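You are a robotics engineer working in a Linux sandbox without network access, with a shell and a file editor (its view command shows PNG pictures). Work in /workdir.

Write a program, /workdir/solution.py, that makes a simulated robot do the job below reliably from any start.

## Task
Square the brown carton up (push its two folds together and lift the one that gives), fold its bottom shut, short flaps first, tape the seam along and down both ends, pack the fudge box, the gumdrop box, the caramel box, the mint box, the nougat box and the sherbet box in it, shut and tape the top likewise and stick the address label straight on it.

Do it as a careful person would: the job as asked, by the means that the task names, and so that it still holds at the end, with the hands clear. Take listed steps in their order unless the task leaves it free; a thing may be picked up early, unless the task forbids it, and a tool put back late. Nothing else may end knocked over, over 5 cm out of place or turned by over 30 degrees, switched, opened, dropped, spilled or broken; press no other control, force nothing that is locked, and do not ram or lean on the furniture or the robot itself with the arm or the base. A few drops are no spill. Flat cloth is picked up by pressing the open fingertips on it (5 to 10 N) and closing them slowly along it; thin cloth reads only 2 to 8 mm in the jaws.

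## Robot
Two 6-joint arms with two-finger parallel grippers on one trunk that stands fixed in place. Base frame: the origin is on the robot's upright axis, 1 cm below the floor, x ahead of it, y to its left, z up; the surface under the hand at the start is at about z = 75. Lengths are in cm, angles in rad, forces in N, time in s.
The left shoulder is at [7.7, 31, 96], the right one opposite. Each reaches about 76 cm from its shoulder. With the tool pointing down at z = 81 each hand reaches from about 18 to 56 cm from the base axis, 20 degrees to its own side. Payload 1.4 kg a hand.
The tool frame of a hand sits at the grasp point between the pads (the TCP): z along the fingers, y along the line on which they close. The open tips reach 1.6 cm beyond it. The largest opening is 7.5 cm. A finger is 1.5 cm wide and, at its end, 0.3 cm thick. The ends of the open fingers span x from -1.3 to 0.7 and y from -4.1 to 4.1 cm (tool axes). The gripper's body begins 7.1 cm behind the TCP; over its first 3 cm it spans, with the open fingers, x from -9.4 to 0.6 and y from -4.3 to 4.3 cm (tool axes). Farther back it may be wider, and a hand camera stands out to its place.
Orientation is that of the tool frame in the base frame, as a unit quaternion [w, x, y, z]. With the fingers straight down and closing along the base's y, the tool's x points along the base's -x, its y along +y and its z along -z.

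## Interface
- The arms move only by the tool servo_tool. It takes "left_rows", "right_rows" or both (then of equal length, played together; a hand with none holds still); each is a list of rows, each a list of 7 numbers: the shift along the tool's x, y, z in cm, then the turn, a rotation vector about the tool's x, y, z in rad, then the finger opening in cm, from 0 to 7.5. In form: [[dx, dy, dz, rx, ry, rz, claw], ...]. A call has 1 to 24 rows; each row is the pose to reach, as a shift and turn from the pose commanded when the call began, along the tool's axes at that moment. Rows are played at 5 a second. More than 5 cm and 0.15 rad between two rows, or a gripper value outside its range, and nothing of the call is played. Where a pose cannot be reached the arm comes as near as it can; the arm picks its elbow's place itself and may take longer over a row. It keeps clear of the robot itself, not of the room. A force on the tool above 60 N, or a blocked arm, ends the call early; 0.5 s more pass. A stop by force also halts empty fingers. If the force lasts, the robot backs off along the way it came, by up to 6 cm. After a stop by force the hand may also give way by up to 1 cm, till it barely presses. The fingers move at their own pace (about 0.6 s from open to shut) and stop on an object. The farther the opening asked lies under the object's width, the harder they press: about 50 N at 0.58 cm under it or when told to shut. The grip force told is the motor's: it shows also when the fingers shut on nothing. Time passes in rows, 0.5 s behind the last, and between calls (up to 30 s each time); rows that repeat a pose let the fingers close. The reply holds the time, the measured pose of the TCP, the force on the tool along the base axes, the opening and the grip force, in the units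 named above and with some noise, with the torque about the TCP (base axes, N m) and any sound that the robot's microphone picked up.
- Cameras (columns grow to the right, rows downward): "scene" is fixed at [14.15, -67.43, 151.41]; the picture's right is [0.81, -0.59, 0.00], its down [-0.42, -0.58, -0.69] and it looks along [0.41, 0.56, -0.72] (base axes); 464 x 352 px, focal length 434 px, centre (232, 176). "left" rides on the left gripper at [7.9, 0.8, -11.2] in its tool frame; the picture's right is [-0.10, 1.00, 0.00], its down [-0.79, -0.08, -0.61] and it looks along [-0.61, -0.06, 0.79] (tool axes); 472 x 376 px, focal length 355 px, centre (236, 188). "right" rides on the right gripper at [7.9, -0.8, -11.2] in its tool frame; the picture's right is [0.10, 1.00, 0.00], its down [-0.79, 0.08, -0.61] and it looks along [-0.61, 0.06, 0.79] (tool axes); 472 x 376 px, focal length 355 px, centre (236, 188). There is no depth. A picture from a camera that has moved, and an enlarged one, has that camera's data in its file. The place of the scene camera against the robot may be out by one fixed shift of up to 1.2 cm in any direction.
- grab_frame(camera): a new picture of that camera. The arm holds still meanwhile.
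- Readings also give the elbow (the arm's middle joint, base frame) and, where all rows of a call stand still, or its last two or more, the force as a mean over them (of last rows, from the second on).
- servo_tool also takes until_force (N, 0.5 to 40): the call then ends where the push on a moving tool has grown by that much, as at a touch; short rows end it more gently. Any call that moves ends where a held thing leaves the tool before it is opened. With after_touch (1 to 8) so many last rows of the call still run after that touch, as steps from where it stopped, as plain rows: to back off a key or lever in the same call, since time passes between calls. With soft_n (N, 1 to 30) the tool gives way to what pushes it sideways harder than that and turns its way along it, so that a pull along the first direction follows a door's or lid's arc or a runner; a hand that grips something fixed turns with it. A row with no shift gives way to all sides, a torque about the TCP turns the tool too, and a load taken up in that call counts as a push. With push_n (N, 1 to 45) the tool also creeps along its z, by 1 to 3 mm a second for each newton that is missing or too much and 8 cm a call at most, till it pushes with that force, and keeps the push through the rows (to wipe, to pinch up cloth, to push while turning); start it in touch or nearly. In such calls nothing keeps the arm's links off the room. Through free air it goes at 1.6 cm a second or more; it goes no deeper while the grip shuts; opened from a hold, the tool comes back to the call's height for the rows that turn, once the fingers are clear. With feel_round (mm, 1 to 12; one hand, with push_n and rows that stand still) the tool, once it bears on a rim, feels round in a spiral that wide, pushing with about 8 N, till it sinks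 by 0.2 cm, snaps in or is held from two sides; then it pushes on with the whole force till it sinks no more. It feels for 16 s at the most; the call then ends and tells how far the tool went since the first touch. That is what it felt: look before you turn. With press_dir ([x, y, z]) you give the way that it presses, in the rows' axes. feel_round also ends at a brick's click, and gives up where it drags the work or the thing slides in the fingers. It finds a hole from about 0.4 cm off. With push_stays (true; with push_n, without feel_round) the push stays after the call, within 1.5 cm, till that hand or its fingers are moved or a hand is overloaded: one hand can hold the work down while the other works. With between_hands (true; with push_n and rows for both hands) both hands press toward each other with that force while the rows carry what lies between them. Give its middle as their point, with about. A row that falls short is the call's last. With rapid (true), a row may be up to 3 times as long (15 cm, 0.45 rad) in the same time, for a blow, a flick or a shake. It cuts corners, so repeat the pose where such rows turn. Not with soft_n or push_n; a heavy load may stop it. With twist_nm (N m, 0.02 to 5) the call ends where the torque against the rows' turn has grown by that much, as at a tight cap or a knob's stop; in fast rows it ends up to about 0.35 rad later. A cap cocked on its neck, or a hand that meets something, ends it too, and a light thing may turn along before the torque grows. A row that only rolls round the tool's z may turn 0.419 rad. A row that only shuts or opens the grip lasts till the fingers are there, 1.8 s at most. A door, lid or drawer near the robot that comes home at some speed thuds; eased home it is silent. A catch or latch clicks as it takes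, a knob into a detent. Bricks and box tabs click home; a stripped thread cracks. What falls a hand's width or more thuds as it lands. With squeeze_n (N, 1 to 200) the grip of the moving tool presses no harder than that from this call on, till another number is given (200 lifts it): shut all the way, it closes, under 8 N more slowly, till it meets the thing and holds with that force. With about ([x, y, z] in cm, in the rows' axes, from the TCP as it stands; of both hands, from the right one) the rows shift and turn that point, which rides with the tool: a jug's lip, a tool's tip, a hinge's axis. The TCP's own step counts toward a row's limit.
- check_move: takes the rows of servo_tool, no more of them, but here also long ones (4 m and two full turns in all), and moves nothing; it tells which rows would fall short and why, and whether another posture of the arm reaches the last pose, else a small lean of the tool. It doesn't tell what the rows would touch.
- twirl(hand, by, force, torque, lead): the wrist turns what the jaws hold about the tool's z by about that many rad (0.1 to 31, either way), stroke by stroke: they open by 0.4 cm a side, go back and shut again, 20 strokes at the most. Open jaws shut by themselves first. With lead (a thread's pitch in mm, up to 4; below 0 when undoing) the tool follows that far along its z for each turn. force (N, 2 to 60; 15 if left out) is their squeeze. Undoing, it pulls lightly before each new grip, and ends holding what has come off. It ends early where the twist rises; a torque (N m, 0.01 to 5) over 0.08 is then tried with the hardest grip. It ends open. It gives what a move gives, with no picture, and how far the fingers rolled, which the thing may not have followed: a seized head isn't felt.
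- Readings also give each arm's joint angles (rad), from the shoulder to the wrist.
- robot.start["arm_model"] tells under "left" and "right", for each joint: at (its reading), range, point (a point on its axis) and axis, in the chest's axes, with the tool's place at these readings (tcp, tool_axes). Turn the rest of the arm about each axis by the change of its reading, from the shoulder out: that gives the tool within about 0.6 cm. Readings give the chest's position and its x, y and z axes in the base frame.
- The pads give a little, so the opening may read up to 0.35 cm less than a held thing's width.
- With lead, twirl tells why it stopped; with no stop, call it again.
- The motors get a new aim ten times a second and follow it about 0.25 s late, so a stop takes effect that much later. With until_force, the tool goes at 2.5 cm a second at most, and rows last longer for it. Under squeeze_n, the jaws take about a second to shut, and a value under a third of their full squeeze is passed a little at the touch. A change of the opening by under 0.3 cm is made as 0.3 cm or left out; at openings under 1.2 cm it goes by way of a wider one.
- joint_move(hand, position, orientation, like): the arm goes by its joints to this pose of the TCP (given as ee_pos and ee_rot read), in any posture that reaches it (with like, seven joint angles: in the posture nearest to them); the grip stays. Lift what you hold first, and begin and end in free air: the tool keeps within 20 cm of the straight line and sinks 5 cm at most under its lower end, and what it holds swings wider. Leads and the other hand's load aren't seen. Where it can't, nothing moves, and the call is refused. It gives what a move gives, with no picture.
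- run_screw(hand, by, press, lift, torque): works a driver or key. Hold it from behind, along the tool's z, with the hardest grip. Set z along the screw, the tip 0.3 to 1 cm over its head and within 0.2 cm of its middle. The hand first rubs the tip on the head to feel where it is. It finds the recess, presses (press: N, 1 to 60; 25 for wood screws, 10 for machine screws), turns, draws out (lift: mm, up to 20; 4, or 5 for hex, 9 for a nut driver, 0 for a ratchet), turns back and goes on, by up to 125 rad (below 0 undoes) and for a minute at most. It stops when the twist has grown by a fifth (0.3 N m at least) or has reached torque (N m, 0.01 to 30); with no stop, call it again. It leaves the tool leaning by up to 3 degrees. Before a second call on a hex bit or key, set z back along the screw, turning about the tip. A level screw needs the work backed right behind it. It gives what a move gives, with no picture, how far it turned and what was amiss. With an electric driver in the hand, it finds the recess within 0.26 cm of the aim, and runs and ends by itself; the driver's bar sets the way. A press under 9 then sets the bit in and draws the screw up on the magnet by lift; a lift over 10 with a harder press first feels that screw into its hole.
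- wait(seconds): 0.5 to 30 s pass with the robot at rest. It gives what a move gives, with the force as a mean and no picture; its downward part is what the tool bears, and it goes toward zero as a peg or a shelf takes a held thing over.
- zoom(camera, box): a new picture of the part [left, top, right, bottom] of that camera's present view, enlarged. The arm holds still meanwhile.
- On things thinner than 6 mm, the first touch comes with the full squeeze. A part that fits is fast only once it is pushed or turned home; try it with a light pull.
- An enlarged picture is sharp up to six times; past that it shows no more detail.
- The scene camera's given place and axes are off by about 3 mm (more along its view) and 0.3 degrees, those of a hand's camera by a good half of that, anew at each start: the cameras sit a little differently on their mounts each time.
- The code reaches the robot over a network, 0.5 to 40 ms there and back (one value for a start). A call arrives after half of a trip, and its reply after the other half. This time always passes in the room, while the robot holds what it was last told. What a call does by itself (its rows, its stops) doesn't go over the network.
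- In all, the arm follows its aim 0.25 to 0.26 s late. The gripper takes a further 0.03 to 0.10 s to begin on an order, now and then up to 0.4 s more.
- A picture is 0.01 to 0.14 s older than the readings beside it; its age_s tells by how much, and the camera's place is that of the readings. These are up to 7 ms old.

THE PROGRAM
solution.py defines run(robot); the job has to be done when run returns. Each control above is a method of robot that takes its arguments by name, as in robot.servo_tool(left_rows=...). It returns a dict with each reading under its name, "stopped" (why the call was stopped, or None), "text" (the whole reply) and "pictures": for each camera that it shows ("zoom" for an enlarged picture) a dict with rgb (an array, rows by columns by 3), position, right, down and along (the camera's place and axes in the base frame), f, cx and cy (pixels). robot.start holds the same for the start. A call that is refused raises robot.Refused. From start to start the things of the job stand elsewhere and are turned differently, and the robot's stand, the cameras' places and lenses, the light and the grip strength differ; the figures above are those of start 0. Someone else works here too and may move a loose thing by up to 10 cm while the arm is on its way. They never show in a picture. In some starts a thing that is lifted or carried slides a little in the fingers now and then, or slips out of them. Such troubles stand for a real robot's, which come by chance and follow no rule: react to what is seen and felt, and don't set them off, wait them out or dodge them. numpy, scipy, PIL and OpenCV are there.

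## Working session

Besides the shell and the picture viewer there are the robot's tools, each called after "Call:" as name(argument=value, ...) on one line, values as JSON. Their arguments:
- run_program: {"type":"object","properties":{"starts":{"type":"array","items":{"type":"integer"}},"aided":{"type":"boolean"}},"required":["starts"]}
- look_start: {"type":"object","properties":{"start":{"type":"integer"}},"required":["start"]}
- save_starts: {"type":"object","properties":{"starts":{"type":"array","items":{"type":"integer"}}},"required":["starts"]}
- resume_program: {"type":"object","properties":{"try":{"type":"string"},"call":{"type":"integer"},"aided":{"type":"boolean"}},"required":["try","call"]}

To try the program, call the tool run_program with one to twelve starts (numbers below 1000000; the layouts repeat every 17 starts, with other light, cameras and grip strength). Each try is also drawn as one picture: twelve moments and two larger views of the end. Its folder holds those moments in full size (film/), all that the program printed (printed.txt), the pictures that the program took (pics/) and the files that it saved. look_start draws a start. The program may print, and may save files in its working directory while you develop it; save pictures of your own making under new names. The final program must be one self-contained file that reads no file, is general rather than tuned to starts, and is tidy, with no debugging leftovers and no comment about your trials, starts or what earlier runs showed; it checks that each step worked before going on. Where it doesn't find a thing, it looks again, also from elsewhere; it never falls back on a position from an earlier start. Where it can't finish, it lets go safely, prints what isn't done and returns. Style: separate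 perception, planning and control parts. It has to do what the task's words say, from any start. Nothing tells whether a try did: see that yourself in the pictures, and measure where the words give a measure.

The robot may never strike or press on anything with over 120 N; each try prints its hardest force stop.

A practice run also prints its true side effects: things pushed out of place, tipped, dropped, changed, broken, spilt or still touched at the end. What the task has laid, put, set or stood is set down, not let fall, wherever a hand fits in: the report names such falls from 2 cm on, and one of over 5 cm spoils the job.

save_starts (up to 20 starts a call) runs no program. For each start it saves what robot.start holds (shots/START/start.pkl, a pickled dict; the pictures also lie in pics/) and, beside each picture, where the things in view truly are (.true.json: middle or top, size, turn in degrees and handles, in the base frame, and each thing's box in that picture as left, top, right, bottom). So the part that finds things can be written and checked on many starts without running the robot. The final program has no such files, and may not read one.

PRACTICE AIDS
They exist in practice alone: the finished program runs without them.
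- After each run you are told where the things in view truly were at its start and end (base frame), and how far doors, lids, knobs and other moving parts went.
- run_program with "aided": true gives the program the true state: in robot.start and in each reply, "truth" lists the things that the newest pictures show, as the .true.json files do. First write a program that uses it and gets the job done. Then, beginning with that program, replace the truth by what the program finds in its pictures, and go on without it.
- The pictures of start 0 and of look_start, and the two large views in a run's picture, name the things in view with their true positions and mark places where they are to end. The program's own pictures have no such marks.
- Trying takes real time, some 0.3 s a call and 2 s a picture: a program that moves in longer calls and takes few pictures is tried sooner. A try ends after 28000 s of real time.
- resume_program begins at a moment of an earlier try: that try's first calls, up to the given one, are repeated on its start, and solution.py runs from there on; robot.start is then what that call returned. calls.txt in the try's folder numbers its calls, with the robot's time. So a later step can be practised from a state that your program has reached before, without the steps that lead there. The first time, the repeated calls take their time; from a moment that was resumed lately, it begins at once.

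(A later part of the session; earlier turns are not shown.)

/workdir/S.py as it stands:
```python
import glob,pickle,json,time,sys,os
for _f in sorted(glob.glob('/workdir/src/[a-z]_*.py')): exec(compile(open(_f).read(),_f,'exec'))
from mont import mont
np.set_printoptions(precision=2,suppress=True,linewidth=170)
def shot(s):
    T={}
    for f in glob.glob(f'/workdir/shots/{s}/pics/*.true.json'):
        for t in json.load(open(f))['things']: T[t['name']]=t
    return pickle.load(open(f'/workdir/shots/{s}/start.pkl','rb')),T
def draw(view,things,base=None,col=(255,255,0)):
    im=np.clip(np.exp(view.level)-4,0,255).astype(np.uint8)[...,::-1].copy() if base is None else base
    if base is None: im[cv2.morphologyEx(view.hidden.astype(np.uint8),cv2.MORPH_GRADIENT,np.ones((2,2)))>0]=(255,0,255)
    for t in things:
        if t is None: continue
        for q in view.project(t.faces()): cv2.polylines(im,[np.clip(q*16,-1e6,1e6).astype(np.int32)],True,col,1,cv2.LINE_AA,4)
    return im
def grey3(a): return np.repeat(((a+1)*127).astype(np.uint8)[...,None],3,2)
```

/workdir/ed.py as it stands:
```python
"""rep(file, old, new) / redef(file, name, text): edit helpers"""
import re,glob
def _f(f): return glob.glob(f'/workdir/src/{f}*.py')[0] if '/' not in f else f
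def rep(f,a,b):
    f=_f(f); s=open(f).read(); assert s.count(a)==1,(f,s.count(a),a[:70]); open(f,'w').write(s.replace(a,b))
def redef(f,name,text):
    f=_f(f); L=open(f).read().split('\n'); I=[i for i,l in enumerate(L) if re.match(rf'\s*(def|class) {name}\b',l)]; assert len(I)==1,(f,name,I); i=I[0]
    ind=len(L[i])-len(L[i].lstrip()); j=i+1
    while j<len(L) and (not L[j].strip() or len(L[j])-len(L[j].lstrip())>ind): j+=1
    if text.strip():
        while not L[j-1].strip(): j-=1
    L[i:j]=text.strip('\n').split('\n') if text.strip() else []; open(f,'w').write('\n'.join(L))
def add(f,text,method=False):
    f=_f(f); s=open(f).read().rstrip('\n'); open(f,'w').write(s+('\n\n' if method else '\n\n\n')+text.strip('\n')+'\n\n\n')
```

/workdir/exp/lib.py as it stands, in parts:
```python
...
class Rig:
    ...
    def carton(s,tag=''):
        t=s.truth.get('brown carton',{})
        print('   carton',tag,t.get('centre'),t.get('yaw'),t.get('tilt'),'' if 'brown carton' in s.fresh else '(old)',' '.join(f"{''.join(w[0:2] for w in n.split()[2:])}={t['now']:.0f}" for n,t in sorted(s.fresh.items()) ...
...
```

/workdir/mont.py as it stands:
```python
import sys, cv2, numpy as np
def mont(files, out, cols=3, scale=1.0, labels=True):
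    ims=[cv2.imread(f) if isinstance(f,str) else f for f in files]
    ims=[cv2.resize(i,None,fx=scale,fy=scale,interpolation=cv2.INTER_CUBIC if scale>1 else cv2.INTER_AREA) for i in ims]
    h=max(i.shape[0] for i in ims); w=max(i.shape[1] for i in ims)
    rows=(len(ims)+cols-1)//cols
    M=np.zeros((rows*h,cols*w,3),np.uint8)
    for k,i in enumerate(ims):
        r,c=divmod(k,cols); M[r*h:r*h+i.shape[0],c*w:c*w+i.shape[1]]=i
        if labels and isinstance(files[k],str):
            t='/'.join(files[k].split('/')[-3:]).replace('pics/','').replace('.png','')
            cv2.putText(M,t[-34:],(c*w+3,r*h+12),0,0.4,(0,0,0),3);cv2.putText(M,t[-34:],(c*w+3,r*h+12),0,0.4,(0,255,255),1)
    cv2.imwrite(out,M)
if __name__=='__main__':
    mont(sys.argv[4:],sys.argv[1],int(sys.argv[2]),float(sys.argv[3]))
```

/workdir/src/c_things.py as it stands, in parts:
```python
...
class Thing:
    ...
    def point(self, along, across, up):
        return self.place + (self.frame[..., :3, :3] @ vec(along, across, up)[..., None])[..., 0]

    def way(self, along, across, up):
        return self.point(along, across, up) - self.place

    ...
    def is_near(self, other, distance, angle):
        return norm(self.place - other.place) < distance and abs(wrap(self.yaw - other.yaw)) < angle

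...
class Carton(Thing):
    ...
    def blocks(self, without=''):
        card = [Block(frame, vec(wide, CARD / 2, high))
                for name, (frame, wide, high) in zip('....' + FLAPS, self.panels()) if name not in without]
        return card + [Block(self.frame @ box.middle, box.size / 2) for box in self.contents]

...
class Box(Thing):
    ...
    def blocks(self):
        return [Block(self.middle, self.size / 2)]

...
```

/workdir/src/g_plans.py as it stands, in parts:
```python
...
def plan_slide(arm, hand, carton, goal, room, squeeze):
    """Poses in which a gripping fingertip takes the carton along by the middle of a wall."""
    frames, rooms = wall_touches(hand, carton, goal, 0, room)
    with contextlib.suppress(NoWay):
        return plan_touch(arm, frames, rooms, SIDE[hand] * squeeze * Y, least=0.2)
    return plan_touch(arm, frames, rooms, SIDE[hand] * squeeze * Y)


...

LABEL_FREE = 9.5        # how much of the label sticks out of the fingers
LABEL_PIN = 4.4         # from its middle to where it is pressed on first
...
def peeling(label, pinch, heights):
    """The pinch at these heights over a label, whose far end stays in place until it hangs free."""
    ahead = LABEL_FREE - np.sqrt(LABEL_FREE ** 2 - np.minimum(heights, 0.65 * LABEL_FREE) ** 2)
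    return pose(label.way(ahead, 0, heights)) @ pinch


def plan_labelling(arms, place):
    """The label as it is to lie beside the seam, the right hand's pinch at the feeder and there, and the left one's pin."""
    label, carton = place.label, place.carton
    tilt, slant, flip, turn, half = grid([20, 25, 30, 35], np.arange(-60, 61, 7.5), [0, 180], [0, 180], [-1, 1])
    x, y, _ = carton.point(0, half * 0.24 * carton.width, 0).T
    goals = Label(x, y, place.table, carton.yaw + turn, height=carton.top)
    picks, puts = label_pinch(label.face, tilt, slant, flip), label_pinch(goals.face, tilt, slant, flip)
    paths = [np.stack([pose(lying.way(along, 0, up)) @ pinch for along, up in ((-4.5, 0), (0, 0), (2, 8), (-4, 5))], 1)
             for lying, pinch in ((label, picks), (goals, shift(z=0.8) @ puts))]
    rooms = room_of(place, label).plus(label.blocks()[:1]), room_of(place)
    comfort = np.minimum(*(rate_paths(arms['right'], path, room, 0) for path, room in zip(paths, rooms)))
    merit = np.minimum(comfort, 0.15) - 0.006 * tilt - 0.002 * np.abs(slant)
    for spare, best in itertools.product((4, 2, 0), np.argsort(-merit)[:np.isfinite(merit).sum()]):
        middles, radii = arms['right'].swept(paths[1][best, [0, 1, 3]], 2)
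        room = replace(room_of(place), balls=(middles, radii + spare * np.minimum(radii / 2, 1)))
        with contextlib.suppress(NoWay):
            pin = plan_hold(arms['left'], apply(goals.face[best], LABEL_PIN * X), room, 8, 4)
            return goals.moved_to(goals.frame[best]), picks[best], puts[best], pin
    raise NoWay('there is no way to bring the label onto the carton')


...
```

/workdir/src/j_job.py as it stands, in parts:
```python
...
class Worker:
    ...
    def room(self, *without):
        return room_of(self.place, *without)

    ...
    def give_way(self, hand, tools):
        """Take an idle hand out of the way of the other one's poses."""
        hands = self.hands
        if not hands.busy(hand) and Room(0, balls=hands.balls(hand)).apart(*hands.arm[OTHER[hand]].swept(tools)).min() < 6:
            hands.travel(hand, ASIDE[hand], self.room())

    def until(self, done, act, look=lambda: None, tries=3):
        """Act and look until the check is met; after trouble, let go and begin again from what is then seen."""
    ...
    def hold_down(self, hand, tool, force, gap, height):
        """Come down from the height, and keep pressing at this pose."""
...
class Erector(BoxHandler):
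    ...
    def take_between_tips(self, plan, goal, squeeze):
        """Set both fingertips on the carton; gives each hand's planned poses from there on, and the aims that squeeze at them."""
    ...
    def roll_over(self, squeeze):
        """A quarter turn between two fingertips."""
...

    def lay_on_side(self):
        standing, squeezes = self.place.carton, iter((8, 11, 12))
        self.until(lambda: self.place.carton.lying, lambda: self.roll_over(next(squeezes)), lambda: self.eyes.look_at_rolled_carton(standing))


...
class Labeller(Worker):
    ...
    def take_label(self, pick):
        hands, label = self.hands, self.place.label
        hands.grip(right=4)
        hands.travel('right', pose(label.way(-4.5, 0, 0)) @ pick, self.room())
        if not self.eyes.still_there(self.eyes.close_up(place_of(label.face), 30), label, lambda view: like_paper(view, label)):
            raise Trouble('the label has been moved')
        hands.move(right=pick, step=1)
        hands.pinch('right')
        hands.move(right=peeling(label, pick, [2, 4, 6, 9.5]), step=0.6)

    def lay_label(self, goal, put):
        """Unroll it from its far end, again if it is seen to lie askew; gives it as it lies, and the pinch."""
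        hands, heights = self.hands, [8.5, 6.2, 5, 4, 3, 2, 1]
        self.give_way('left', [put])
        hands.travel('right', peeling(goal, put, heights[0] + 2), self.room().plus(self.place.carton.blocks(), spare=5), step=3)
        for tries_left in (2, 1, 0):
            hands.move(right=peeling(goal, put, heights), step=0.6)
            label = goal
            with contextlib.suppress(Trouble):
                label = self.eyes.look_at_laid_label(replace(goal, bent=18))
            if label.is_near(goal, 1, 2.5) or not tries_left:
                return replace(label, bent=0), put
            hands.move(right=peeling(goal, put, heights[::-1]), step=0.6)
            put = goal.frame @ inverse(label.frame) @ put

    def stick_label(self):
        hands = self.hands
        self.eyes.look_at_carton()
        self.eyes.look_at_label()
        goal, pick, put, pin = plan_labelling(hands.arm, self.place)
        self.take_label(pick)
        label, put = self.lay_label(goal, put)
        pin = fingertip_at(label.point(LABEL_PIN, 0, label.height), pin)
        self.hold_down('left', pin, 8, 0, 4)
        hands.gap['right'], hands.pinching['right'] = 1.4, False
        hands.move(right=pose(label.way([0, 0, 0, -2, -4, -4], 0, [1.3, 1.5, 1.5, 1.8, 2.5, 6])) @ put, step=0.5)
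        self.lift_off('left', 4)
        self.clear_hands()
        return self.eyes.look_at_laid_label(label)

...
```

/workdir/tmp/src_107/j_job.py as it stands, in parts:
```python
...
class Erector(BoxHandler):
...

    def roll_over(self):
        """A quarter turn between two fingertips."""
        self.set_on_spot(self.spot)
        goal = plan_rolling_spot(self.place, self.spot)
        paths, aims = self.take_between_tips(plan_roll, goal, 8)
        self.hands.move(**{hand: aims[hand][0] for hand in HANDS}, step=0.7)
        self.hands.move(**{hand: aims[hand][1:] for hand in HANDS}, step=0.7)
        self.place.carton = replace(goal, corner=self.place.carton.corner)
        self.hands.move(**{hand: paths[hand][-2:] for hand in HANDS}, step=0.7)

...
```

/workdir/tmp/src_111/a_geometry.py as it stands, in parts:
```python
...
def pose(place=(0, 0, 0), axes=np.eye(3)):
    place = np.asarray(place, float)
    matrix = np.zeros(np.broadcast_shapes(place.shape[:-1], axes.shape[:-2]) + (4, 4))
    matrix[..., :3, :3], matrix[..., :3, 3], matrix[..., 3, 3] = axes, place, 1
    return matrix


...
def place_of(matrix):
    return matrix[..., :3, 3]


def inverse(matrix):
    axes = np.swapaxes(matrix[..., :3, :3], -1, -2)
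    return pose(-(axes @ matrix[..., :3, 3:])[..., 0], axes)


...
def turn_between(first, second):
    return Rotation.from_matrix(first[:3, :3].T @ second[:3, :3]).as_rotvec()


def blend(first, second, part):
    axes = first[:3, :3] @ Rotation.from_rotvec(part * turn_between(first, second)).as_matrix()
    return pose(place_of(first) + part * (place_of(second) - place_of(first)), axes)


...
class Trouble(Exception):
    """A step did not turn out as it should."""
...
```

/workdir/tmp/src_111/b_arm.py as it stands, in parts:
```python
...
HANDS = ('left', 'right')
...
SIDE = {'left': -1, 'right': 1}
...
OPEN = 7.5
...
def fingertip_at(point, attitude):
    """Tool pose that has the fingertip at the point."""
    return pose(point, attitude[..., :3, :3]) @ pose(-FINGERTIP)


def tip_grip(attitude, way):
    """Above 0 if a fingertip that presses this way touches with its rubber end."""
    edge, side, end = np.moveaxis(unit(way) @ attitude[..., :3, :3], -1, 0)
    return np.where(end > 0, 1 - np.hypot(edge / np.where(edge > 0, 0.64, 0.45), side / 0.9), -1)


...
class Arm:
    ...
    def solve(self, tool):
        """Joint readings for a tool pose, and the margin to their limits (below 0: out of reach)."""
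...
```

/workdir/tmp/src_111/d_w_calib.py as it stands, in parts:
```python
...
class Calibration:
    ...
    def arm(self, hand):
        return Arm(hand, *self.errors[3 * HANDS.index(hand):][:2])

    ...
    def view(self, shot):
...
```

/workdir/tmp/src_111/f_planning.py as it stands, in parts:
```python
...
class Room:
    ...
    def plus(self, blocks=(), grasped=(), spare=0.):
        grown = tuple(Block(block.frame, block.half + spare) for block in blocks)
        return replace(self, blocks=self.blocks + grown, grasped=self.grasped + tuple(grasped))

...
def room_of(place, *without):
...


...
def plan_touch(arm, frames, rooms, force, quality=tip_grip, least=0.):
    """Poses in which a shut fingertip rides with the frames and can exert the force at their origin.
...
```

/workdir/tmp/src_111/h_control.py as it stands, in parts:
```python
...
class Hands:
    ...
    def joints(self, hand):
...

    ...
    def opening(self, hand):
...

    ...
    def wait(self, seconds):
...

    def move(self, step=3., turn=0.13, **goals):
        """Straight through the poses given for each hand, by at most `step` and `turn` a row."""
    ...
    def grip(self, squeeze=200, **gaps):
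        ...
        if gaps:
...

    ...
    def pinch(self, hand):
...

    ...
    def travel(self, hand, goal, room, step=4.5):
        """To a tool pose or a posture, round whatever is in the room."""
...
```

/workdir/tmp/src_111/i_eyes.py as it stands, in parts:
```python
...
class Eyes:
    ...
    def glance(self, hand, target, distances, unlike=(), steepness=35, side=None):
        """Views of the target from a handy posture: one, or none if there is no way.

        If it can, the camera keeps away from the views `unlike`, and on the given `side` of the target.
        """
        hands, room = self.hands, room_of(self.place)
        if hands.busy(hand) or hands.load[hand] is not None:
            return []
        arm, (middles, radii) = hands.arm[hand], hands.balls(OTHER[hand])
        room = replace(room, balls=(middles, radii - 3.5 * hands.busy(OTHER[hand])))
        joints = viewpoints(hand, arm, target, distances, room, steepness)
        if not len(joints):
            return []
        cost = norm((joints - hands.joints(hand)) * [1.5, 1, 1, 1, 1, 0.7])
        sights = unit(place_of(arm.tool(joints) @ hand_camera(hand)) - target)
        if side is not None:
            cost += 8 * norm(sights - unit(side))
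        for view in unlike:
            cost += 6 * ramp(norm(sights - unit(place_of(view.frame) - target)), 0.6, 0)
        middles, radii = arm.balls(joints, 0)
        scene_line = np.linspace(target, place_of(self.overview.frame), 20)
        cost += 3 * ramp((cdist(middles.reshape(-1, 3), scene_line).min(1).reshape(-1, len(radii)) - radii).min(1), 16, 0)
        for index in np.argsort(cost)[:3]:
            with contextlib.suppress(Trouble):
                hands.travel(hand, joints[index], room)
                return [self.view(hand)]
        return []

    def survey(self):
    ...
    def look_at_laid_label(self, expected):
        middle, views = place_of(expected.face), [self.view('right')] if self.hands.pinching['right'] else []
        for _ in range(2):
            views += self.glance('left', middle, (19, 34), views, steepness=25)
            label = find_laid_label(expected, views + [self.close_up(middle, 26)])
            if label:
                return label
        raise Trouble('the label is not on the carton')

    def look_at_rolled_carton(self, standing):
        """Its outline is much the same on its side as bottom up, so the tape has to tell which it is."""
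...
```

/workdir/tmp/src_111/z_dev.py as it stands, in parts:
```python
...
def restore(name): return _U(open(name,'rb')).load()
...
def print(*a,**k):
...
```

```bash
cd /workdir && ./show roll_over take_between_tips plan_roll rolling_way plan_rolling_spot rolled; for r in runs/112_*/log.txt runs/108_*/log.txt; do echo $r | cut -c6-17; grep "roll_over:[67]" $r | cut -c4-170 | sed 's/ g0.0\/[0-9]*//g; s/. roll_over//'; done
```

```text
# j_job.py
    def roll_over(self, squeeze):
        """A quarter turn between two fingertips."""
        with contextlib.suppress(Trouble):
            self.set_on_spot(self.spot)
        goal = plan_rolling_spot(self.place, self.spot)
        paths, aims = self.take_between_tips(plan_roll, goal, squeeze)
        self.hands.move(**{hand: aims[hand][0] for hand in HANDS}, step=0.7)
        self.hands.move(**{hand: aims[hand][1:] for hand in HANDS}, step=0.7)
        self.place.carton = replace(goal, corner=self.place.carton.corner)
        self.hands.move(**{hand: paths[hand][-2:] for hand in HANDS}, step=0.7)
# j_job.py
    def take_between_tips(self, plan, goal, squeeze):
        """Set both fingertips on the carton; gives each hand's planned poses from there on, and the aims that squeeze at them."""
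        hands, carton = self.hands, self.place.carton
        paths = {hand: plan(hands.arm[hand], hand, carton, goal, self.room(carton), squeeze) for hand in HANDS}
        ways = unit(apply(paths['right'], FINGERTIP) - apply(paths['left'], FINGERTIP))
        aims = {hand: [hands.pressing(hand, tool, -squeeze * SIDE[hand] * way) for tool, way in zip(paths[hand], ways)][1:-1]
                for hand in HANDS}
        hands.grip(left=0, right=0)
        self.give_way('left', paths['right'][:1])
        for hand in ('right', 'left'):
            hands.travel(hand, paths[hand][0], self.room())
        hands.move(**{hand: paths[hand][1] for hand in HANDS}, step=0.7)
        return {hand: paths[hand][1:] for hand in HANDS}, aims
# g_plans.py
def plan_roll(arm, hand, carton, goal, room, squeeze):
    """Poses of the fingertip on this hand's end wall; the first and last are clear of it.

    The carton is tilted onto its far edge, drawn back, and laid over that edge at the goal. The left
    fingertip grips and turns with it until it is past its balance; the right one is a smooth pivot.
    """
    first, last = carton.frame @ shift(y=carton.width / 2 + CARD), goal.frame @ shift(y=-carton.top / 2)
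    most, quality = (60, tip_grip) if hand == 'left' else (0, tip_glide)
    frames, rooms = [], []
    for tilt, part, out in [(0, 0, 3), (0, 0, 0.6), (10, 0, 0.6), *((tilt, 1, 0.6) for tilt in (10, 28, 44, 60, 75, 90)), (90, 1, 3)]:
        lift = np.interp(tilt, (10, 28, 60, 90), (0, 1, 1, -0.6))
        motion = blend(first, last, part) @ shift(z=lift) @ rot_x(-tilt) @ inverse(first)
        frames.append(motion @ carton.frame @ shift(SIDE[hand] * (carton.end + out), -4, 14) @ rot_x(max(0, tilt - most)))
        rooms.append(room.plus(Block(motion @ block.frame, block.half) for block in carton.blocks()))
    return plan_touch(arm, frames, rooms, -SIDE[hand] * squeeze * X, quality)
# g_plans.py
def plan_rolling_spot(place, spot):
    """Where the carton comes to lie when it has been drawn back and rolled away from the robot."""
    x, y, yaw = grid(np.arange(38, 56), np.arange(-10, 11, 2), np.arange(-85, -29, 5))
    goals = replace(spot, x=x, y=y, yaw=yaw, lying=True, other_end_shut=True)
    ground = goals.patch((-12.5, 12.5), (-26, 9.5))
    space = np.min([distance_to([place.label, place.board], ground).min(1), PEDESTAL.distance(ground + 9 * UP).min(1),
                    place.inside_edges(goals.patch((-11, 11), (-9.5, -9))).min(1)], 0)
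    merit = np.minimum(space, 2.5) - 0.03 * np.abs(yaw - spot.yaw + 18) - 0.1 * np.hypot(x - spot.x - 2, y - spot.y - 7)
    return goals.moved_to(goals.frame[merit.argmax()])
# c_things.py
    def rolled(self):
        """The carton with a taped bottom: on its side if it stood bottom up, and the other way round."""
        return replace(self, lying=not self.lying, other_end_shut=not self.lying, **dict.fromkeys(FLAPS, 90. * self.lying))
112_start120
112_start124
611 :6 | l tip -12.8 -3.8 14.1 lag 3.2 -0.1 4.5 F -8 -0 -0 | r tip 12.3 -4.2 13.9 lag -3.3 -0.1 0.6 F 5 -3 -0
614 :7 | l tip -7.8 17.8 12.9 lag 1.3 -0.4 0.5 F -9 -1 2 | r tip 15.7 8.7 12.6 lag -4.8 0.6 0.0 F 3 -7 0
112_start126
721 :6 | l tip -12.5 -4.0 14.4 lag 2.7 -0.1 4.0 F -9 1 -1 | r tip 12.2 -4.1 13.9 lag -3.3 -0.3 0.7 F 8 1 -1
724 :7 | l tip -9.9 17.2 12.3 lag 1.2 -0.5 0.8 F -9 -3 0 | r tip 13.9 9.7 12.2 lag -4.5 0.5 0.5 F 3 -7 0
112_start128
545 :6 | l tip -12.6 -3.9 14.2 lag 3.2 0.2 4.4 F -9 0 -0 | r tip 12.6 -4.0 14.1 lag -3.6 -0.1 0.4 F 9 0 -1
548 :7 | l tip -12.2 16.5 13.3 lag 1.1 -0.3 0.1 F -11 -1 3 | r tip 11.6 8.2 12.5 lag -4.7 0.6 -0.1 F 3 -7 2
112_start130
112_start133
821 :6 | l tip -12.8 -4.0 14.2 lag 2.6 0.0 3.8 F -9 -0 -0 | r tip 12.4 -4.1 13.8 lag -3.2 -0.0 0.8 F 8 0 -1
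824 :7 | l tip -11.0 16.1 12.9 lag -0.0 -0.1 0.1 F -3 -4 2 | r tip 7.8 11.0 18.6 lag -0.4 -1.7 -6.1 F -2 -4 11
855 :6 | l tip -12.8 -4.0 14.4 lag 3.5 0.1 5.3 F -11 0 -0 | r tip 12.3 -4.1 14.0 lag -4.5 -0.1 0.9 F 9 -1 0
858 :7 | l tip -12.1 16.0 13.1 lag 1.6 -0.0 0.1 F -10 -1 1 | r tip 12.1 9.3 12.3 lag -6.3 0.4 0.5 F 7 -6 1
914 :6 | l tip -12.6 -4.2 14.2 lag 2.6 0.3 3.5 F -13 -1 -2 | r tip 12.2 -4.3 13.9 lag -6.5 -1.1 0.8 F 11 -0 -1
918 :7 | l tip -10.8 -2.3 12.9 lag -0.0 0.0 0.2 F -1 -3 1 | r tip 5.7 -4.7 12.8 lag 0.1 0.0 0.1 F -2 -5 2
112_start136
510 :6 | l tip -12.6 -3.8 14.3 lag 2.4 -0.0 4.0 F -9 -0 -1 | r tip 12.6 -4.0 13.9 lag -3.4 -0.1 0.8 F 9 0 0
513 :7 | l tip -12.7 15.7 12.9 lag -0.1 0.1 0.1 F -1 -3 1 | r tip 5.8 9.2 12.5 lag 0.1 0.1 0.0 F -1 -3 0
538 :6 | l tip -12.7 -4.0 14.3 lag 3.3 0.3 5.6 F -10 0 -1 | r tip 12.4 -4.0 13.8 lag -3.7 0.0 0.6 F 13 0 -1
542 :7 | l tip -14.0 15.3 12.9 lag 1.5 -0.2 0.3 F -11 -1 0 | r tip 10.2 8.7 13.2 lag -6.0 -0.1 -0.6 F 7 -6 3
112_start138
507 :6 | l tip -12.9 -3.9 14.0 lag 3.7 -0.6 3.9 F -8 -0 0 | r tip 12.5 -4.1 14.0 lag -3.3 -0.3 0.6 F 12 1 1
510 :7 | l tip -6.3 19.2 13.2 lag 1.4 -0.5 0.3 F -10 -4 3 | r tip 16.8 9.7 12.4 lag -4.4 0.8 0.3 F 5 -5 2
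112_start139
426 :6 | l tip -12.6 -4.0 14.2 lag 2.7 -0.0 4.2 F -8 -1 1 | r tip 12.4 -4.2 13.9 lag -3.5 -0.2 0.8 F 8 -0 -0
429 :7 | l tip -9.4 17.1 12.5 lag 1.0 -0.4 0.7 F -7 -2 0 | r tip 14.2 9.1 12.4 lag -4.4 0.6 0.3 F 3 -7 1
112_start140
734 :6 | l tip -12.7 -3.8 14.5 lag 2.7 -0.3 3.9 F -9 0 0 | r tip 12.3 -4.3 13.7 lag -3.3 -0.1 1.0 F 5 -3 -0
737 :7 | l tip -9.8 17.6 12.7 lag 1.0 -0.4 0.6 F -8 -1 2 | r tip 13.8 9.4 12.4 lag -4.4 0.5 0.4 F 3 -6 0
793 :6 | l tip -12.6 -4.0 14.2 lag 2.5 -0.1 3.4 F -11 -0 -0 | r tip 12.1 -4.3 13.6 lag -5.6 -1.2 1.2 F 11 2 0
797 :7 | l tip -12.4 -0.9 13.5 lag 1.4 -0.4 0.2 F -8 -5 2 | r tip 12.5 -1.6 12.4 lag -6.2 -1.2 0.7 F 8 -5 -0
853 :6 | l tip -12.6 -4.0 14.3 lag 2.7 -0.3 3.6 F -10 -0 -0 | r tip 12.0 -4.4 13.8 lag -6.2 -1.3 1.2 F 11 0 -1
857 :7 | l tip -12.5 -2.4 12.6 lag 1.7 -0.3 1.2 F -10 -5 0 | r tip 12.2 -2.7 12.6 lag -6.5 -1.5 0.6 F 8 -7 0
108_start106
108_start119
564 :6/0 | l tip -12.8 -3.9 14.2 lag 2.4 0.1 4.1 F -7 0 -1 | r tip 12.5 -4.2 13.7 lag -3.3 -0.0 0.8 F 7 -0 0
566 :7/0 | l tip -13.1 -1.6 15.9 lag 2.6 0.7 4.2 F -7 -1 -2 | r tip 12.1 -1.5 16.0 lag -3.0 0.0 0.7 F 5 -2 0
568 :7/1 | l tip -19.8 -8.4 16.6 lag 2.3 0.2 3.3 F -5 2 -1 | r tip 4.7 -15.1 16.0 lag -3.2 0.2 0.7 F 8 -1 0
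570 :7/2 | l tip -16.8 -2.5 21.6 lag 0.1 -0.1 0.4 F -2 -2 -2 | r tip 3.1 -9.7 19.6 lag -0.2 0.0 0.5 F -3 -0 -0
572 :7/3 | l tip -15.7 2.5 21.1 lag 0.0 -0.1 0.4 F -1 -1 0 | r tip 3.9 -4.6 20.6 lag 0.1 0.0 0.1 F -4 -1 -0
574 :7/4 | l tip -14.7 7.3 19.7 lag 0.1 -0.1 0.2 F -2 -2 0 | r tip 4.9 0.4 19.5 lag 0.2 0.1 0.2 F -1 -3 0
576 :7/5 | l tip -13.3 11.2 16.8 lag -0.1 0.0 0.2 F -1 -1 1 | r tip 5.9 4.8 16.5 lag 0.0 0.1 0.2 F -3 -3 1
578 :7/6 | l tip -12.5 14.6 12.8 lag 0.2 0.1 0.3 F -2 -2 1 | r tip 6.5 8.6 12.4 lag 0.0 0.0 0.2 F -2 -2 0
609 :6/0 | l tip -12.7 -3.8 14.3 lag 3.2 0.1 5.7 F -11 -0 -2 | r tip 12.4 -4.1 13.7 lag -3.6 0.2 0.6 F 10 0 0
611 :7/0 | l tip -12.8 -1.7 16.3 lag 3.1 1.0 5.4 F -8 -1 -3 | r tip 12.3 -1.2 15.9 lag -3.6 0.0 0.6 F 9 0 0
613 :7/1 | l tip -20.8 -8.3 16.1 lag 3.3 0.3 5.2 F -7 2 0 | r tip 3.5 -15.0 15.6 lag -3.4 0.2 1.0 F 10 -2 -1
615 :7/2 | l tip -19.4 -3.0 19.1 lag 2.7 0.8 3.8 F -11 1 -2 | r tip 5.0 -9.5 19.7 lag -3.5 -0.0 0.4 F 10 -3 -2
617 :7/3 | l tip -17.9 2.3 19.8 lag 2.0 0.5 2.2 F -10 1 -1 | r tip 6.4 -4.7 19.8 lag -4.0 0.2 0.9 F 7 -3 -1
619 :7/4 | l tip -16.4 7.4 19.1 lag 1.5 -0.0 1.0 F -13 -0 1 | r tip 7.8 0.3 18.8 lag -4.5 0.3 1.0 F 8 -5 -1
621 :7/5 | l tip -15.2 11.6 16.1 lag 1.5 -0.3 1.0 F -11 -0 -0 | r tip 8.9 4.7 15.7 lag -5.0 0.3 0.9 F 5 -5 -0
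623 :7/6 | l tip -13.9 15.0 12.7 lag 1.4 -0.4 0.6 F -10 -1 1 | r tip 10.2 8.6 13.1 lag -5.7 0.1 -0.6 F 7 -5 2
108_start120
588 :6/0 | l tip -12.6 -4.0 14.3 lag 2.6 0.1 4.1 F -7 -2 0 | r tip 12.4 -4.0 13.9 lag -2.3 0.3 0.2 F 5 1 0
590 :7/0 | l tip -12.5 -1.7 16.5 lag 2.5 0.9 3.8 F -4 -1 0 | r tip 12.4 -1.2 16.1 lag -2.5 0.1 0.1 F 4 0 -1
592 :7/1 | l tip -22.1 -6.7 16.6 lag 2.6 0.0 3.5 F -4 1 -1 | r tip 1.9 -13.9 15.8 lag -2.4 0.1 0.6 F 8 -1 -1
594 :7/2 | l tip -20.6 -1.4 19.4 lag 2.2 0.4 2.7 F -11 0 -0 | r tip 3.5 -8.9 19.4 lag -2.7 0.2 0.4 F 6 -3 -2
596 :7/3 | l tip -19.1 3.5 19.8 lag 1.8 0.6 1.8 F -10 -0 -0 | r tip 5.0 -3.8 20.0 lag -3.1 0.1 0.4 F 5 -3 0
598 :7/4 | l tip -17.4 8.6 18.9 lag 1.2 0.1 0.9 F -7 -0 -1 | r tip 6.6 1.0 19.0 lag -3.5 0.4 0.4 F 5 -4 -0
600 :7/5 | l tip -16.2 12.8 16.0 lag 1.2 -0.1 1.0 F -10 -1 -0 | r tip 7.8 5.3 15.9 lag -3.8 0.4 0.4 F 4 -3 0
602 :7/6 | l tip -14.9 16.2 13.0 lag 1.1 -0.1 0.1 F -10 -3 2 | r tip 9.1 9.3 13.2 lag -4.4 0.1 -1.0 F 4 -4 3
108_start124
515 :6/0 | l tip -12.7 -4.0 14.2 lag 3.3 0.2 4.6 F -9 1 -0 | r tip 12.4 -4.3 13.8 lag -3.5 -0.2 0.9 F 9 1 0
517 :7/0 | l tip -12.8 -1.5 16.2 lag 3.0 0.8 4.3 F -7 -2 -2 | r tip 12.5 -1.5 16.1 lag -3.6 -0.3 0.7 F 3 -3 -0
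519 :7/1 | l tip -17.4 -5.5 15.7 lag 3.1 0.0 4.3 F -5 2 -1 | r tip 6.8 -13.1 16.1 lag -3.2 -0.3 0.6 F 7 -1 -0
521 :7/2 | l tip -15.8 -0.2 18.8 lag 2.2 0.4 2.8 F -8 -1 -1 | r tip 8.4 -7.9 19.6 lag -3.2 -0.1 0.5 F 3 -4 -1
523 :7/3 | l tip -14.2 4.7 19.6 lag 1.5 0.3 1.6 F -10 -2 -0 | r tip 9.9 -3.0 20.1 lag -3.4 0.1 0.6 F 5 -4 -1
525 :7/4 | l tip -12.7 9.6 18.9 lag 1.1 -0.1 1.1 F -9 -2 -0 | r tip 11.6 2.1 19.3 lag -3.9 0.1 0.5 F 5 -4 -0
527 :7/5 | l tip -11.1 13.9 16.0 lag 1.0 -0.3 1.2 F -8 -2 -0 | r tip 13.0 6.3 16.3 lag -4.4 0.4 0.6 F 4 -6 0
529 :7/6 | l tip -10.0 17.3 13.0 lag 1.3 -0.2 0.5 F -9 -3 3 | r tip 14.1 9.7 12.4 lag -4.7 0.7 0.4 F 4 -6 0
108_start126
583 :6/0 | l tip -12.6 -3.9 14.1 lag 2.7 -0.2 4.1 F -8 0 0 | r tip 12.2 -4.3 13.6 lag -3.2 0.1 1.0 F 5 -1 -1
585 :7/0 | l tip -12.5 -1.5 16.5 lag 2.5 0.5 3.8 F -5 -0 -1 | r tip 12.3 -1.6 15.9 lag -3.3 0.1 0.7 F 2 -2 -1
587 :7/1 | l tip -15.4 -8.4 16.4 lag 2.7 0.1 3.9 F -6 1 -1 | r tip 8.8 -13.2 15.8 lag -2.9 0.0 0.9 F 9 0 -0
589 :7/2 | l tip -14.3 -2.7 19.4 lag 2.3 0.5 3.1 F -9 0 -1 | r tip 9.9 -7.8 19.5 lag -3.0 0.0 0.5 F 3 -3 -1
591 :7/3 | l tip -13.4 2.2 20.0 lag 1.8 1.0 1.8 F -7 1 -0 | r tip 11.0 -2.6 20.1 lag -3.3 0.1 0.5 F 4 -3 -1
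593 :7/4 | l tip -12.4 7.2 19.6 lag 1.3 0.8 0.3 F -9 -0 0 | r tip 12.0 2.4 19.2 lag -3.7 0.2 0.4 F 3 -5 -0
595 :7/5 | l tip -11.5 11.7 16.3 lag 1.2 0.5 0.6 F -8 -1 -0 | r tip 12.9 6.7 16.2 lag -4.1 0.3 0.4 F 3 -3 0
597 :7/6 | l tip -10.7 15.3 12.9 lag 1.1 0.4 0.1 F -8 -2 2 | r tip 13.9 10.3 12.2 lag -4.7 0.5 0.3 F 4 -4 1
108_start127
597 :6/0 | l tip -12.6 -3.9 14.2 lag 2.8 -0.2 4.2 F -9 1 -1 | r tip 12.5 -4.0 13.8 lag -3.4 -0.4 1.0 F 10 1 -0
599 :7/0 | l tip -12.7 -1.4 16.2 lag 2.8 0.4 4.1 F -6 -1 -3 | r tip 12.3 -1.5 16.0 lag -3.4 -0.2 0.8 F 4 -2 -1
601 :7/1 | l tip -17.2 -4.5 15.7 lag 2.8 -0.4 4.2 F -2 1 -0 | r tip 6.8 -12.4 15.9 lag -3.0 -0.2 0.8 F 8 -1 -0
603 :7/2 | l tip -15.7 0.6 18.8 lag 2.1 0.2 2.9 F -7 -0 -1 | r tip 8.3 -7.1 19.7 lag -3.0 -0.1 0.4 F 4 -4 -1
605 :7/3 | l tip -14.0 5.4 19.4 lag 1.4 0.2 1.8 F -8 -0 -1 | r tip 10.0 -2.2 20.3 lag -3.4 0.0 0.5 F 3 -5 -1
607 :7/4 | l tip -12.5 10.4 18.6 lag 1.0 -0.2 1.2 F -7 -2 0 | r tip 11.6 3.1 19.5 lag -3.8 -0.1 0.4 F 3 -6 0
609 :7/5 | l tip -11.3 14.5 15.6 lag 1.1 -0.3 1.4 F -9 -3 0 | r tip 12.7 7.2 16.3 lag -4.0 0.3 0.6 F 4 -5 0
611 :7/6 | l tip -10.0 17.9 12.3 lag 1.1 -0.2 0.9 F -8 -1 0 | r tip 13.9 10.7 12.6 lag -4.5 0.4 0.2 F 3 -6 0
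108_start128
108_start130
108_start131
570 :6/0 | l tip -12.9 -3.8 14.0 lag 2.9 -0.2 4.4 F -8 -0 -1 | r tip 12.3 -4.2 13.7 lag -3.3 -0.1 0.9 F 8 -0 -0
572 :7/0 | l tip -13.0 -1.5 16.1 lag 2.9 0.6 4.2 F -8 -1 -3 | r tip 12.3 -1.4 16.1 lag -3.4 -0.2 0.6 F 5 -1 0
574 :7/1 | l tip -17.8 -5.2 15.9 lag 2.8 -0.0 4.0 F -4 2 -1 | r tip 6.5 -12.9 16.0 lag -3.2 -0.3 0.7 F 10 -1 -0
576 :7/2 | l tip -16.1 -0.2 18.8 lag 2.1 0.6 2.9 F -11 -0 -2 | r tip 8.2 -7.8 19.4 lag -3.5 -0.1 0.7 F 5 -4 -1
578 :7/3 | l tip -14.4 5.0 19.7 lag 1.4 0.2 1.5 F -9 -1 -1 | r tip 9.9 -3.0 20.0 lag -3.8 0.1 0.6 F 5 -6 -1
580 :7/4 | l tip -12.7 9.9 18.8 lag 1.0 -0.0 1.1 F -7 -1 0 | r tip 11.4 2.0 18.7 lag -4.1 0.4 1.0 F 3 -6 -1
582 :7/5 | l tip -11.4 14.1 15.9 lag 1.1 -0.2 1.2 F -9 0 1 | r tip 12.6 6.2 15.7 lag -4.3 0.6 1.0 F 4 -5 0
584 :7/6 | l tip -10.1 17.7 12.5 lag 1.1 -0.4 0.7 F -8 -2 0 | r tip 13.8 9.8 12.3 lag -4.8 0.6 0.4 F 4 -7 0
108_start132
588 :6/0 | l tip -12.5 -4.0 14.4 lag 3.2 0.1 4.2 F -8 -1 0 | r tip 12.4 -4.2 13.7 lag -3.4 -0.2 1.0 F 9 1 -0
590 :7/0 | l tip -12.4 -1.4 16.7 lag 2.9 0.7 3.7 F -5 -1 -2 | r tip 12.5 -1.5 16.0 lag -3.6 -0.2 0.7 F 3 -4 -0
592 :7/1 | l tip -17.3 -4.8 16.0 lag 3.1 -0.2 3.8 F -4 2 -2 | r tip 6.4 -13.3 16.0 lag -3.1 -0.1 0.7 F 9 -1 -2
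594 :7/2 | l tip -15.6 0.3 19.1 lag 2.2 0.3 2.4 F -8 0 -2 | r tip 8.1 -8.1 19.6 lag -3.1 0.1 0.5 F 5 -4 -1
596 :7/3 | l tip -13.9 5.2 19.8 lag 1.5 0.2 1.3 F -9 -1 0 | r tip 9.8 -3.2 20.1 lag -3.4 0.2 0.5 F 2 -4 0
598 :7/4 | l tip -12.3 10.1 18.9 lag 1.1 -0.1 1.0 F -8 -2 1 | r tip 11.4 1.9 19.3 lag -3.7 0.3 0.5 F 2 -6 -0
600 :7/5 | l tip -10.8 14.3 16.3 lag 1.1 -0.3 0.9 F -7 -0 1 | r tip 13.0 6.2 16.5 lag -4.1 0.4 0.3 F 2 -5 -0
602 :7/6 | l tip -9.5 17.7 13.1 lag 1.3 -0.2 0.3 F -9 -1 2 | r tip 14.2 9.7 12.4 lag -4.5 0.6 0.4 F 3 -6 -0
108_start133
108_start134
```

```bash
cd /workdir && export PYTHONPATH=$PYTHONPATH:. OMP_NUM_THREADS=1 OPENBLAS_NUM_THREADS=1 && python - <<'E'
from ed import *
rep('g_','''    with contextlib.suppress(NoWay):
        return plan_touch(arm, frames, rooms, SIDE[hand] * squeeze * Y, least=0.2)
    return plan_touch(arm, frames, rooms, SIDE[hand] * squeeze * Y)
''','''    for least in (0.2, 0):
        with contextlib.suppress(NoWay):
            return plan_touch(arm, frames, rooms, SIDE[hand] * squeeze * Y, least=least)
    return plan_touch(arm, frames, rooms, SIDE[hand] * squeeze * Y, tip_lead)
''')
rep('g_',"lift = np.interp(tilt, (10, 28, 60, 90), (0, 1, 1, -0.6))","lift = np.interp(tilt, (10, 28, 44, 60, 90), (0, 0.7, 0.1, 0.1, -0.6))")
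redef('j_','lay_on_side','''    def lay_on_side(self):
        standing = self.place.carton
        self.until(lambda: self.place.carton.lying, self.roll_over, lambda: self.eyes.look_at_rolled_carton(standing), tries=4)
''')
rep('j_','def roll_over(self, squeeze):','def roll_over(self):')
rep('j_','self.take_between_tips(plan_roll, goal, squeeze)','self.take_between_tips(plan_roll, goal, 11)')
rep('i_','''                hands.travel(hand, joints[index], room)
                return [self.view(hand)]
        return []''','''                hands.travel(hand, joints[index], room)
                hands.grip(**{hand: OPEN})
                return [self.view(hand)]
        return []''')
rep('i_',"middle, views = place_of(expected.face), [self.view('right')] if self.hands.pinching['right'] else []","middle, views = place_of(expected.face), []")
E
./build; cat > tmp/sl.py <<'E'
from S import *
job=restore('runs/112_start133/fail.pkl'); place=job.place; arms=job.hands.arm
for x,y,yaw in [(58.9,1.3,-45),(55,0,-57),(54,3,-59),(55,4,-61),(52,-12,-43),(50,8,-70)]:
    c=place.carton=replace(place.carton,x=x,y=y,yaw=yaw); o=[]
    for h in HANDS:
        try: p=plan_slide(arms[h],h,c,job.spot,room_of(place,c),6); o.append((h,round(float(tip_grip(p[1],c.way(0,SIDE[h],0))),2),p[1][:3,2].round(2)))
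        except NoWay: o.append((h,None))
    print(x,y,yaw,o)
E
python tmp/sl.py; ./show let_go clear_hands give_way hold_down tip_upright
```

```text
58.9 1.3 -45 [('left', 0.05, array([ 0.22, -0.97,  0.08])), ('right', 0.65, array([ 0.58,  0.78, -0.24]))]
55 0 -57 [('left', -0.47, array([ 0.29, -0.95, -0.14])), ('right', 0.56, array([ 0.72,  0.64, -0.25]))]
54 3 -59 [('left', -0.44, array([ 0.23, -0.97, -0.04])), ('right', 0.56, array([ 0.75,  0.62, -0.25]))]
55 4 -61 [('left', -0.53, array([ 0.31, -0.95, -0.01])), ('right', 0.56, array([ 0.77,  0.59, -0.25]))]
52 -12 -43 [('left', 0.24, array([-0.  , -1.  ,  0.07])), ('right', 0.59, array([ 0.54,  0.77, -0.34]))]
50 8 -70 [('left', -0.51, array([ 0.14, -0.99, -0.06])), ('right', 0.43, array([ 0.73,  0.6 , -0.33]))]
# j_job.py
    def let_go(self, which=HANDS):
        """Stop pushing, open the fingers and draw the hands back. A hand that still carries something keeps it."""
        hands = self.hands
        for hand in which:
            if hands.load[hand] is None:
                with contextlib.suppress(Trouble):
                    hands.move(**{hand: hands.tool(hand)})
                    if hands.opening(hand) > 0.1 or hands.pinching[hand]:
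                        hands.grip(**{hand: min(OPEN, hands.opening(hand) + 3)})
                    hands.draw_back(hand, 6, UP - 2 * hands.tool(hand)[:3, 2])
                hands.pinching[hand] = hands.holding_down[hand] = False
# j_job.py
    def clear_hands(self):
        for hand in HANDS:
            self.hands.travel(hand, REST[hand], self.room())
# j_job.py
    def give_way(self, hand, tools):
        """Take an idle hand out of the way of the other one's poses."""
        hands = self.hands
        if not hands.busy(hand) and Room(0, balls=hands.balls(hand)).apart(*hands.arm[OTHER[hand]].swept(tools)).min() < 6:
            hands.travel(hand, ASIDE[hand], self.room())
# j_job.py
    def hold_down(self, hand, tool, force, gap, height):
        """Come down from the height, and keep pressing at this pose."""
        hands = self.hands
        hands.grip(**{hand: gap})
        hands.travel(hand, shift(z=height) @ tool, self.room())
        hands.move(**{hand: shift(z=height - 0.5) @ tool})
        tool = pose(place_of(tool - hands.tool(hand)) * [1, 1, 0]) @ tool
        hands.holding_down[hand] = True
        hands.move(**{hand: [hands.pressing(hand, shift(z=part * height) @ tool, -share * force * UP)
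                             for part, share in ((0.5, 0), (0, 0.4), (0, 1))]}, step=1)
# j_job.py
    def tip_upright(self, goal):
        """Take the upper flap that faces the robot, and roll the carton onto its far end."""
        hands, carton = self.hands, self.place.carton
        states = standing_up(carton, goal, 30)
        _, first, *tools, clear = plan_pinch(hands.arm['left'], 'F', states, self.room(carton), 0.03)
        hands.travel('right', ASIDE['right'], self.room())
        hands.grip(left=6)
        bent, straight = (place_of(state.flap_frame('F') @ shift(z=carton.flap - 1.5)) for state in (states[0][1], carton))
        astride = pose(straight - bent) @ first
        hovers = pose(carton.way(*grid([0, 3, -3], [-5, -4, -3], 0))) @ astride
        hands.travel('left', hovers[np.minimum(hands.arm['left'].solve(hovers)[1], 0.05).argmax()], self.room())
        hands.move(left=[astride, first @ shift(y=2 * np.sign(first[2, 1]))], step=1)
        hands.gap['left'] = 2
        hands.move(left=first, step=0.7)
        hands.pinch('left')
        hands.move(left=tools, step=0.7, turn=0.05)
        self.place.carton = replace(carton.moved_to(goal.frame), lying=False)
        hands.unpinch('left', clear)
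```

```bash
cd /workdir && export PYTHONPATH=$PYTHONPATH:. OMP_NUM_THREADS=1 OPENBLAS_NUM_THREADS=1 && python - <<'E'
from ed import *
rep('g_',"LABEL_FREE = 9.5 ","LABEL_FREE = 9.7 ")
rep('j_','''        hands.move(right=pick, step=1)
        hands.pinch('right')
        hands.move(right=peeling(label, pick, [2, 4, 6, 9.5]), step=0.6)
''','''        for pinch in pose(label.way([0, -0.4, -0.8], 0, 0)) @ pick:
            hands.move(right=pinch, step=1)
            hands.pinch('right')
            hands.wait(0.5)
            if hands.opening('right') < 0.2:
                return hands.move(right=peeling(label, pinch, [2, 4, 6, 9.5]), step=0.6)
            hands.grip(right=4)
        raise Trouble('the fingers catch on the label feeder')
''')
redef('j_','lay_label','''    def lay_label(self, goal, put):
        """Unroll it from its far end, again if it is seen to lie askew; gives it as it lies, and the pinch."""
        hands, heights = self.hands, [8.5, 6.2, 5, 4, 3, 2, 1]
        self.give_way('left', [put])
        hands.travel('right', peeling(goal, put, heights[0] + 2), self.room().plus(self.place.carton.blocks(), spare=5), step=3)
        for tries_left in (2, 1, 0):
            hands.move(right=peeling(goal, put, heights), step=0.6)
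            label = goal
            with contextlib.suppress(Trouble):
                label = self.eyes.look_at_laid_label(replace(goal, bent=18))
            if label.is_near(goal, 1, 2.5) or not tries_left:
                return replace(label, bent=0), put
            hands.move(right=peeling(goal, put, heights[::-1]), step=0.6)
            put = righted(hands.arm['right'], put, label, goal)
''')
rep('j_','''        label, put = self.lay_label(goal, put)
        pin = fingertip_at(label.point(LABEL_PIN, 0, label.height), pin)
        self.hold_down('left', pin, 8, 0, 4)
        hands.gap['right'], hands.pinching['right'] = 1.4, False
        hands.move(right=pose(label.way([0, 0, 0, -2, -4, -4], 0, [1.3, 1.5, 1.5, 1.8, 2.5, 6])) @ put, step=0.5)
''','''        label, pinch = self.lay_label(goal, put)
        self.hold_down('left', fingertip_at(label.point(LABEL_PIN, 0, label.height), pin), 8, 0, 4)
        hands.gap['right'], hands.pinching['right'] = 1.4, False
        tools = [blend(pinch, pose(place_of(pinch), put[:3, :3]), part) for part in (0, 0, 0, 0.6, 1, 1)]
        hands.move(right=pose(label.way([0, 0, 0, -2, -4, -4], 0, [1.3, 1.5, 1.5, 1.8, 2.5, 5])) @ tools, step=0.5)
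''')
rep('g_','''def plan_labelling(''','''def righted(arm, pinch, label, goal):
    """The pinch that lays the label at its goal, or as nearly as the arm can."""
    pinches = np.array([blend(pinch, goal.frame @ inverse(label.frame) @ pinch, part) for part in np.linspace(1, 0, 6)])
    return pinches[np.minimum(arm.solve(peeling(goal, pinches[:, None], [1, 8]))[1].min(1), 0).argmax()]


def plan_labelling(''')
E
./build; python - <<'E'
from S import *
job=restore('runs/112_start140/mark19.pkl')[0]; arms=job.hands.arm
goal,pick,put,pin=plan_labelling(arms,job.place)
print(arms['right'].solve(pose(goal.way([0,-4,-4,2],0,[1,2.5,6,8]))@put))
for d in (-10,-4,4,10):
    l=replace(goal,yaw=goal.yaw+d); p=righted(arms['right'],put,l,goal); print(d,np.degrees(turn_between(put,p)).round(1),arms['right'].solve(pose(goal.way([0,-4,-4],0,[1,2.5,6]))@p)[1].round(2))
E
sed -n '/^#5/,$p' runs/112_start130/log.txt | grep "see(\|Try\|FAIL" | cut -c1-170; ls runs/112_start130/look0[56]*
```

```text
(array([[ 0.01,  0.82,  1.57,  0.8 , -1.25, -0.37],
       [-0.05,  0.95,  1.25,  1.16, -1.24, -0.56],
       [-0.05,  0.9 ,  1.2 ,  1.26, -1.24, -0.56],
       [ 0.04,  0.61,  1.61,  0.85, -1.25, -0.26]]), array([0.29, 0.3 , 0.28, 0.29]))
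-10 [-3.   9.1 -3. ] [ 0.12 -0.27 -0.39]
-4 [-1.2  3.6 -1.2] [0.3  0.12 0.02]
4 [ 1.2 -3.6  1.2] [0.29 0.29 0.29]
10 [ 3.  -9.1  3. ] [0.31 0.3  0.3 ]
  557 see(39.7,-6.8,-42) c90 R89 F40 L90 | T(39.5,-6.8,-42) t0 c88 bb40 lb95 rb92
  567 see(39.2,-8.0,-41) c87 R89 F53 L90 | T(38.9,-7.9,-41) t0 c88 bb53 lb95 rb92
  581 see(41.0,-5.7,-42) c88 N34 R89 F53 L90 | T(40.6,-5.8,-43) t0 c88 bb53 fb29 lb95 rb92
FAILED fold the long bottom flaps 608 Trouble('the carton is not as it should be') look_at_carton:2157 < g:3236 < g:3248 < <lambda>:2298 < until:2290
runs/112_start130/look0519.pkl
runs/112_start130/look0541.pkl
runs/112_start130/look0557.pkl
runs/112_start130/look0567.pkl
runs/112_start130/look0581.pkl
runs/112_start130/look0608.pkl
```

```bash
cd /workdir && export PYTHONPATH=$PYTHONPATH:. OMP_NUM_THREADS=1 OPENBLAS_NUM_THREADS=1 && rm -f tmp/m.png; ./show look_at_carton refit_carton like_carton like_card; cat lk.py | head -40; W=300 python lk.py 112:130 608 | sed 's/np.float64//g' | cut -c1-400
```

```text
# i_eyes.py
    def look_at_carton(self, hands=HANDS, or_else=(), **spread):
        """Fit the carton anew; `spread` tells by how much its place and angles may differ from the belief.

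        If the belief does not fit, the states `or_else` are tried as well.
        """
        belief, views = self.place.carton, []
        middle = belief.faces().reshape(-1, 3).mean(0)
        for wider in (1, 2, 4):
            for hand in hands:
                views += self.glance(hand, middle, np.add((34, 50), 2 * wider), views)
            sightings = [sight_carton(view) for view in views[-4:] + [self.close_up(middle, 44 + 6 * wider)]]
            for expected in (belief, *or_else):
                carton = fit_carton(expected, carton_spread(expected, spread, wider), sightings)
                if carton:
                    self.place.carton = carton
                    return carton
        raise Trouble('the carton is not as it should be')
"""lk.py RUN[:start] call... [L]: montage of logged looks with the result drawn -> tmp/m.png (L: likeness too)"""
from S import *
W=int(os.environ.get("W",330)); rows=[]; like='L' in sys.argv
for n in sys.argv[1:]:
    if n=='L': continue
    if ':' in n or not rows and n[0]=='0': d=sorted(glob.glob('runs/'+n.replace(':','_start')+('' if ':' in n else '*')))[-1]; continue
    L=restore(f'{d}/look{int(n):04d}.pkl'); ims=[]; lk=[]; r=L['r']
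    if not hasattr(r,'faces'): r={'look_at_gun':L['before'].gun,'look_at_label':L['before'].label}.get(L['name'],L['before'].carton)
    for s in L['shots'][-3:]:
        v=L['cal'].view(s); ims.append(cv2.resize(draw(v,[] if os.environ.get('RAW') else [r],s.picture['rgb'][...,::-1].copy()),(W,W*4//5)))
        if like:
            l=sight_carton(v).likeness if isinstance(r,Carton) else like_gun(v) if isinstance(r,Gun) else like_paper(v,r) if isinstance(r,Label) else like_box(v.beside(L['before'].carton),L['a'][0],r.place)
            lk.append(cv2.resize(draw(v,[r],np.dstack([np.uint8(127*(l+1))]*3)),(W,W*4//5)))
    for im in (ims,lk):
        if im: rows.append(np.hstack(im+[im[0]*0]*(3-len(im))))
cv2.imwrite('tmp/m.png',np.vstack(rows))
```

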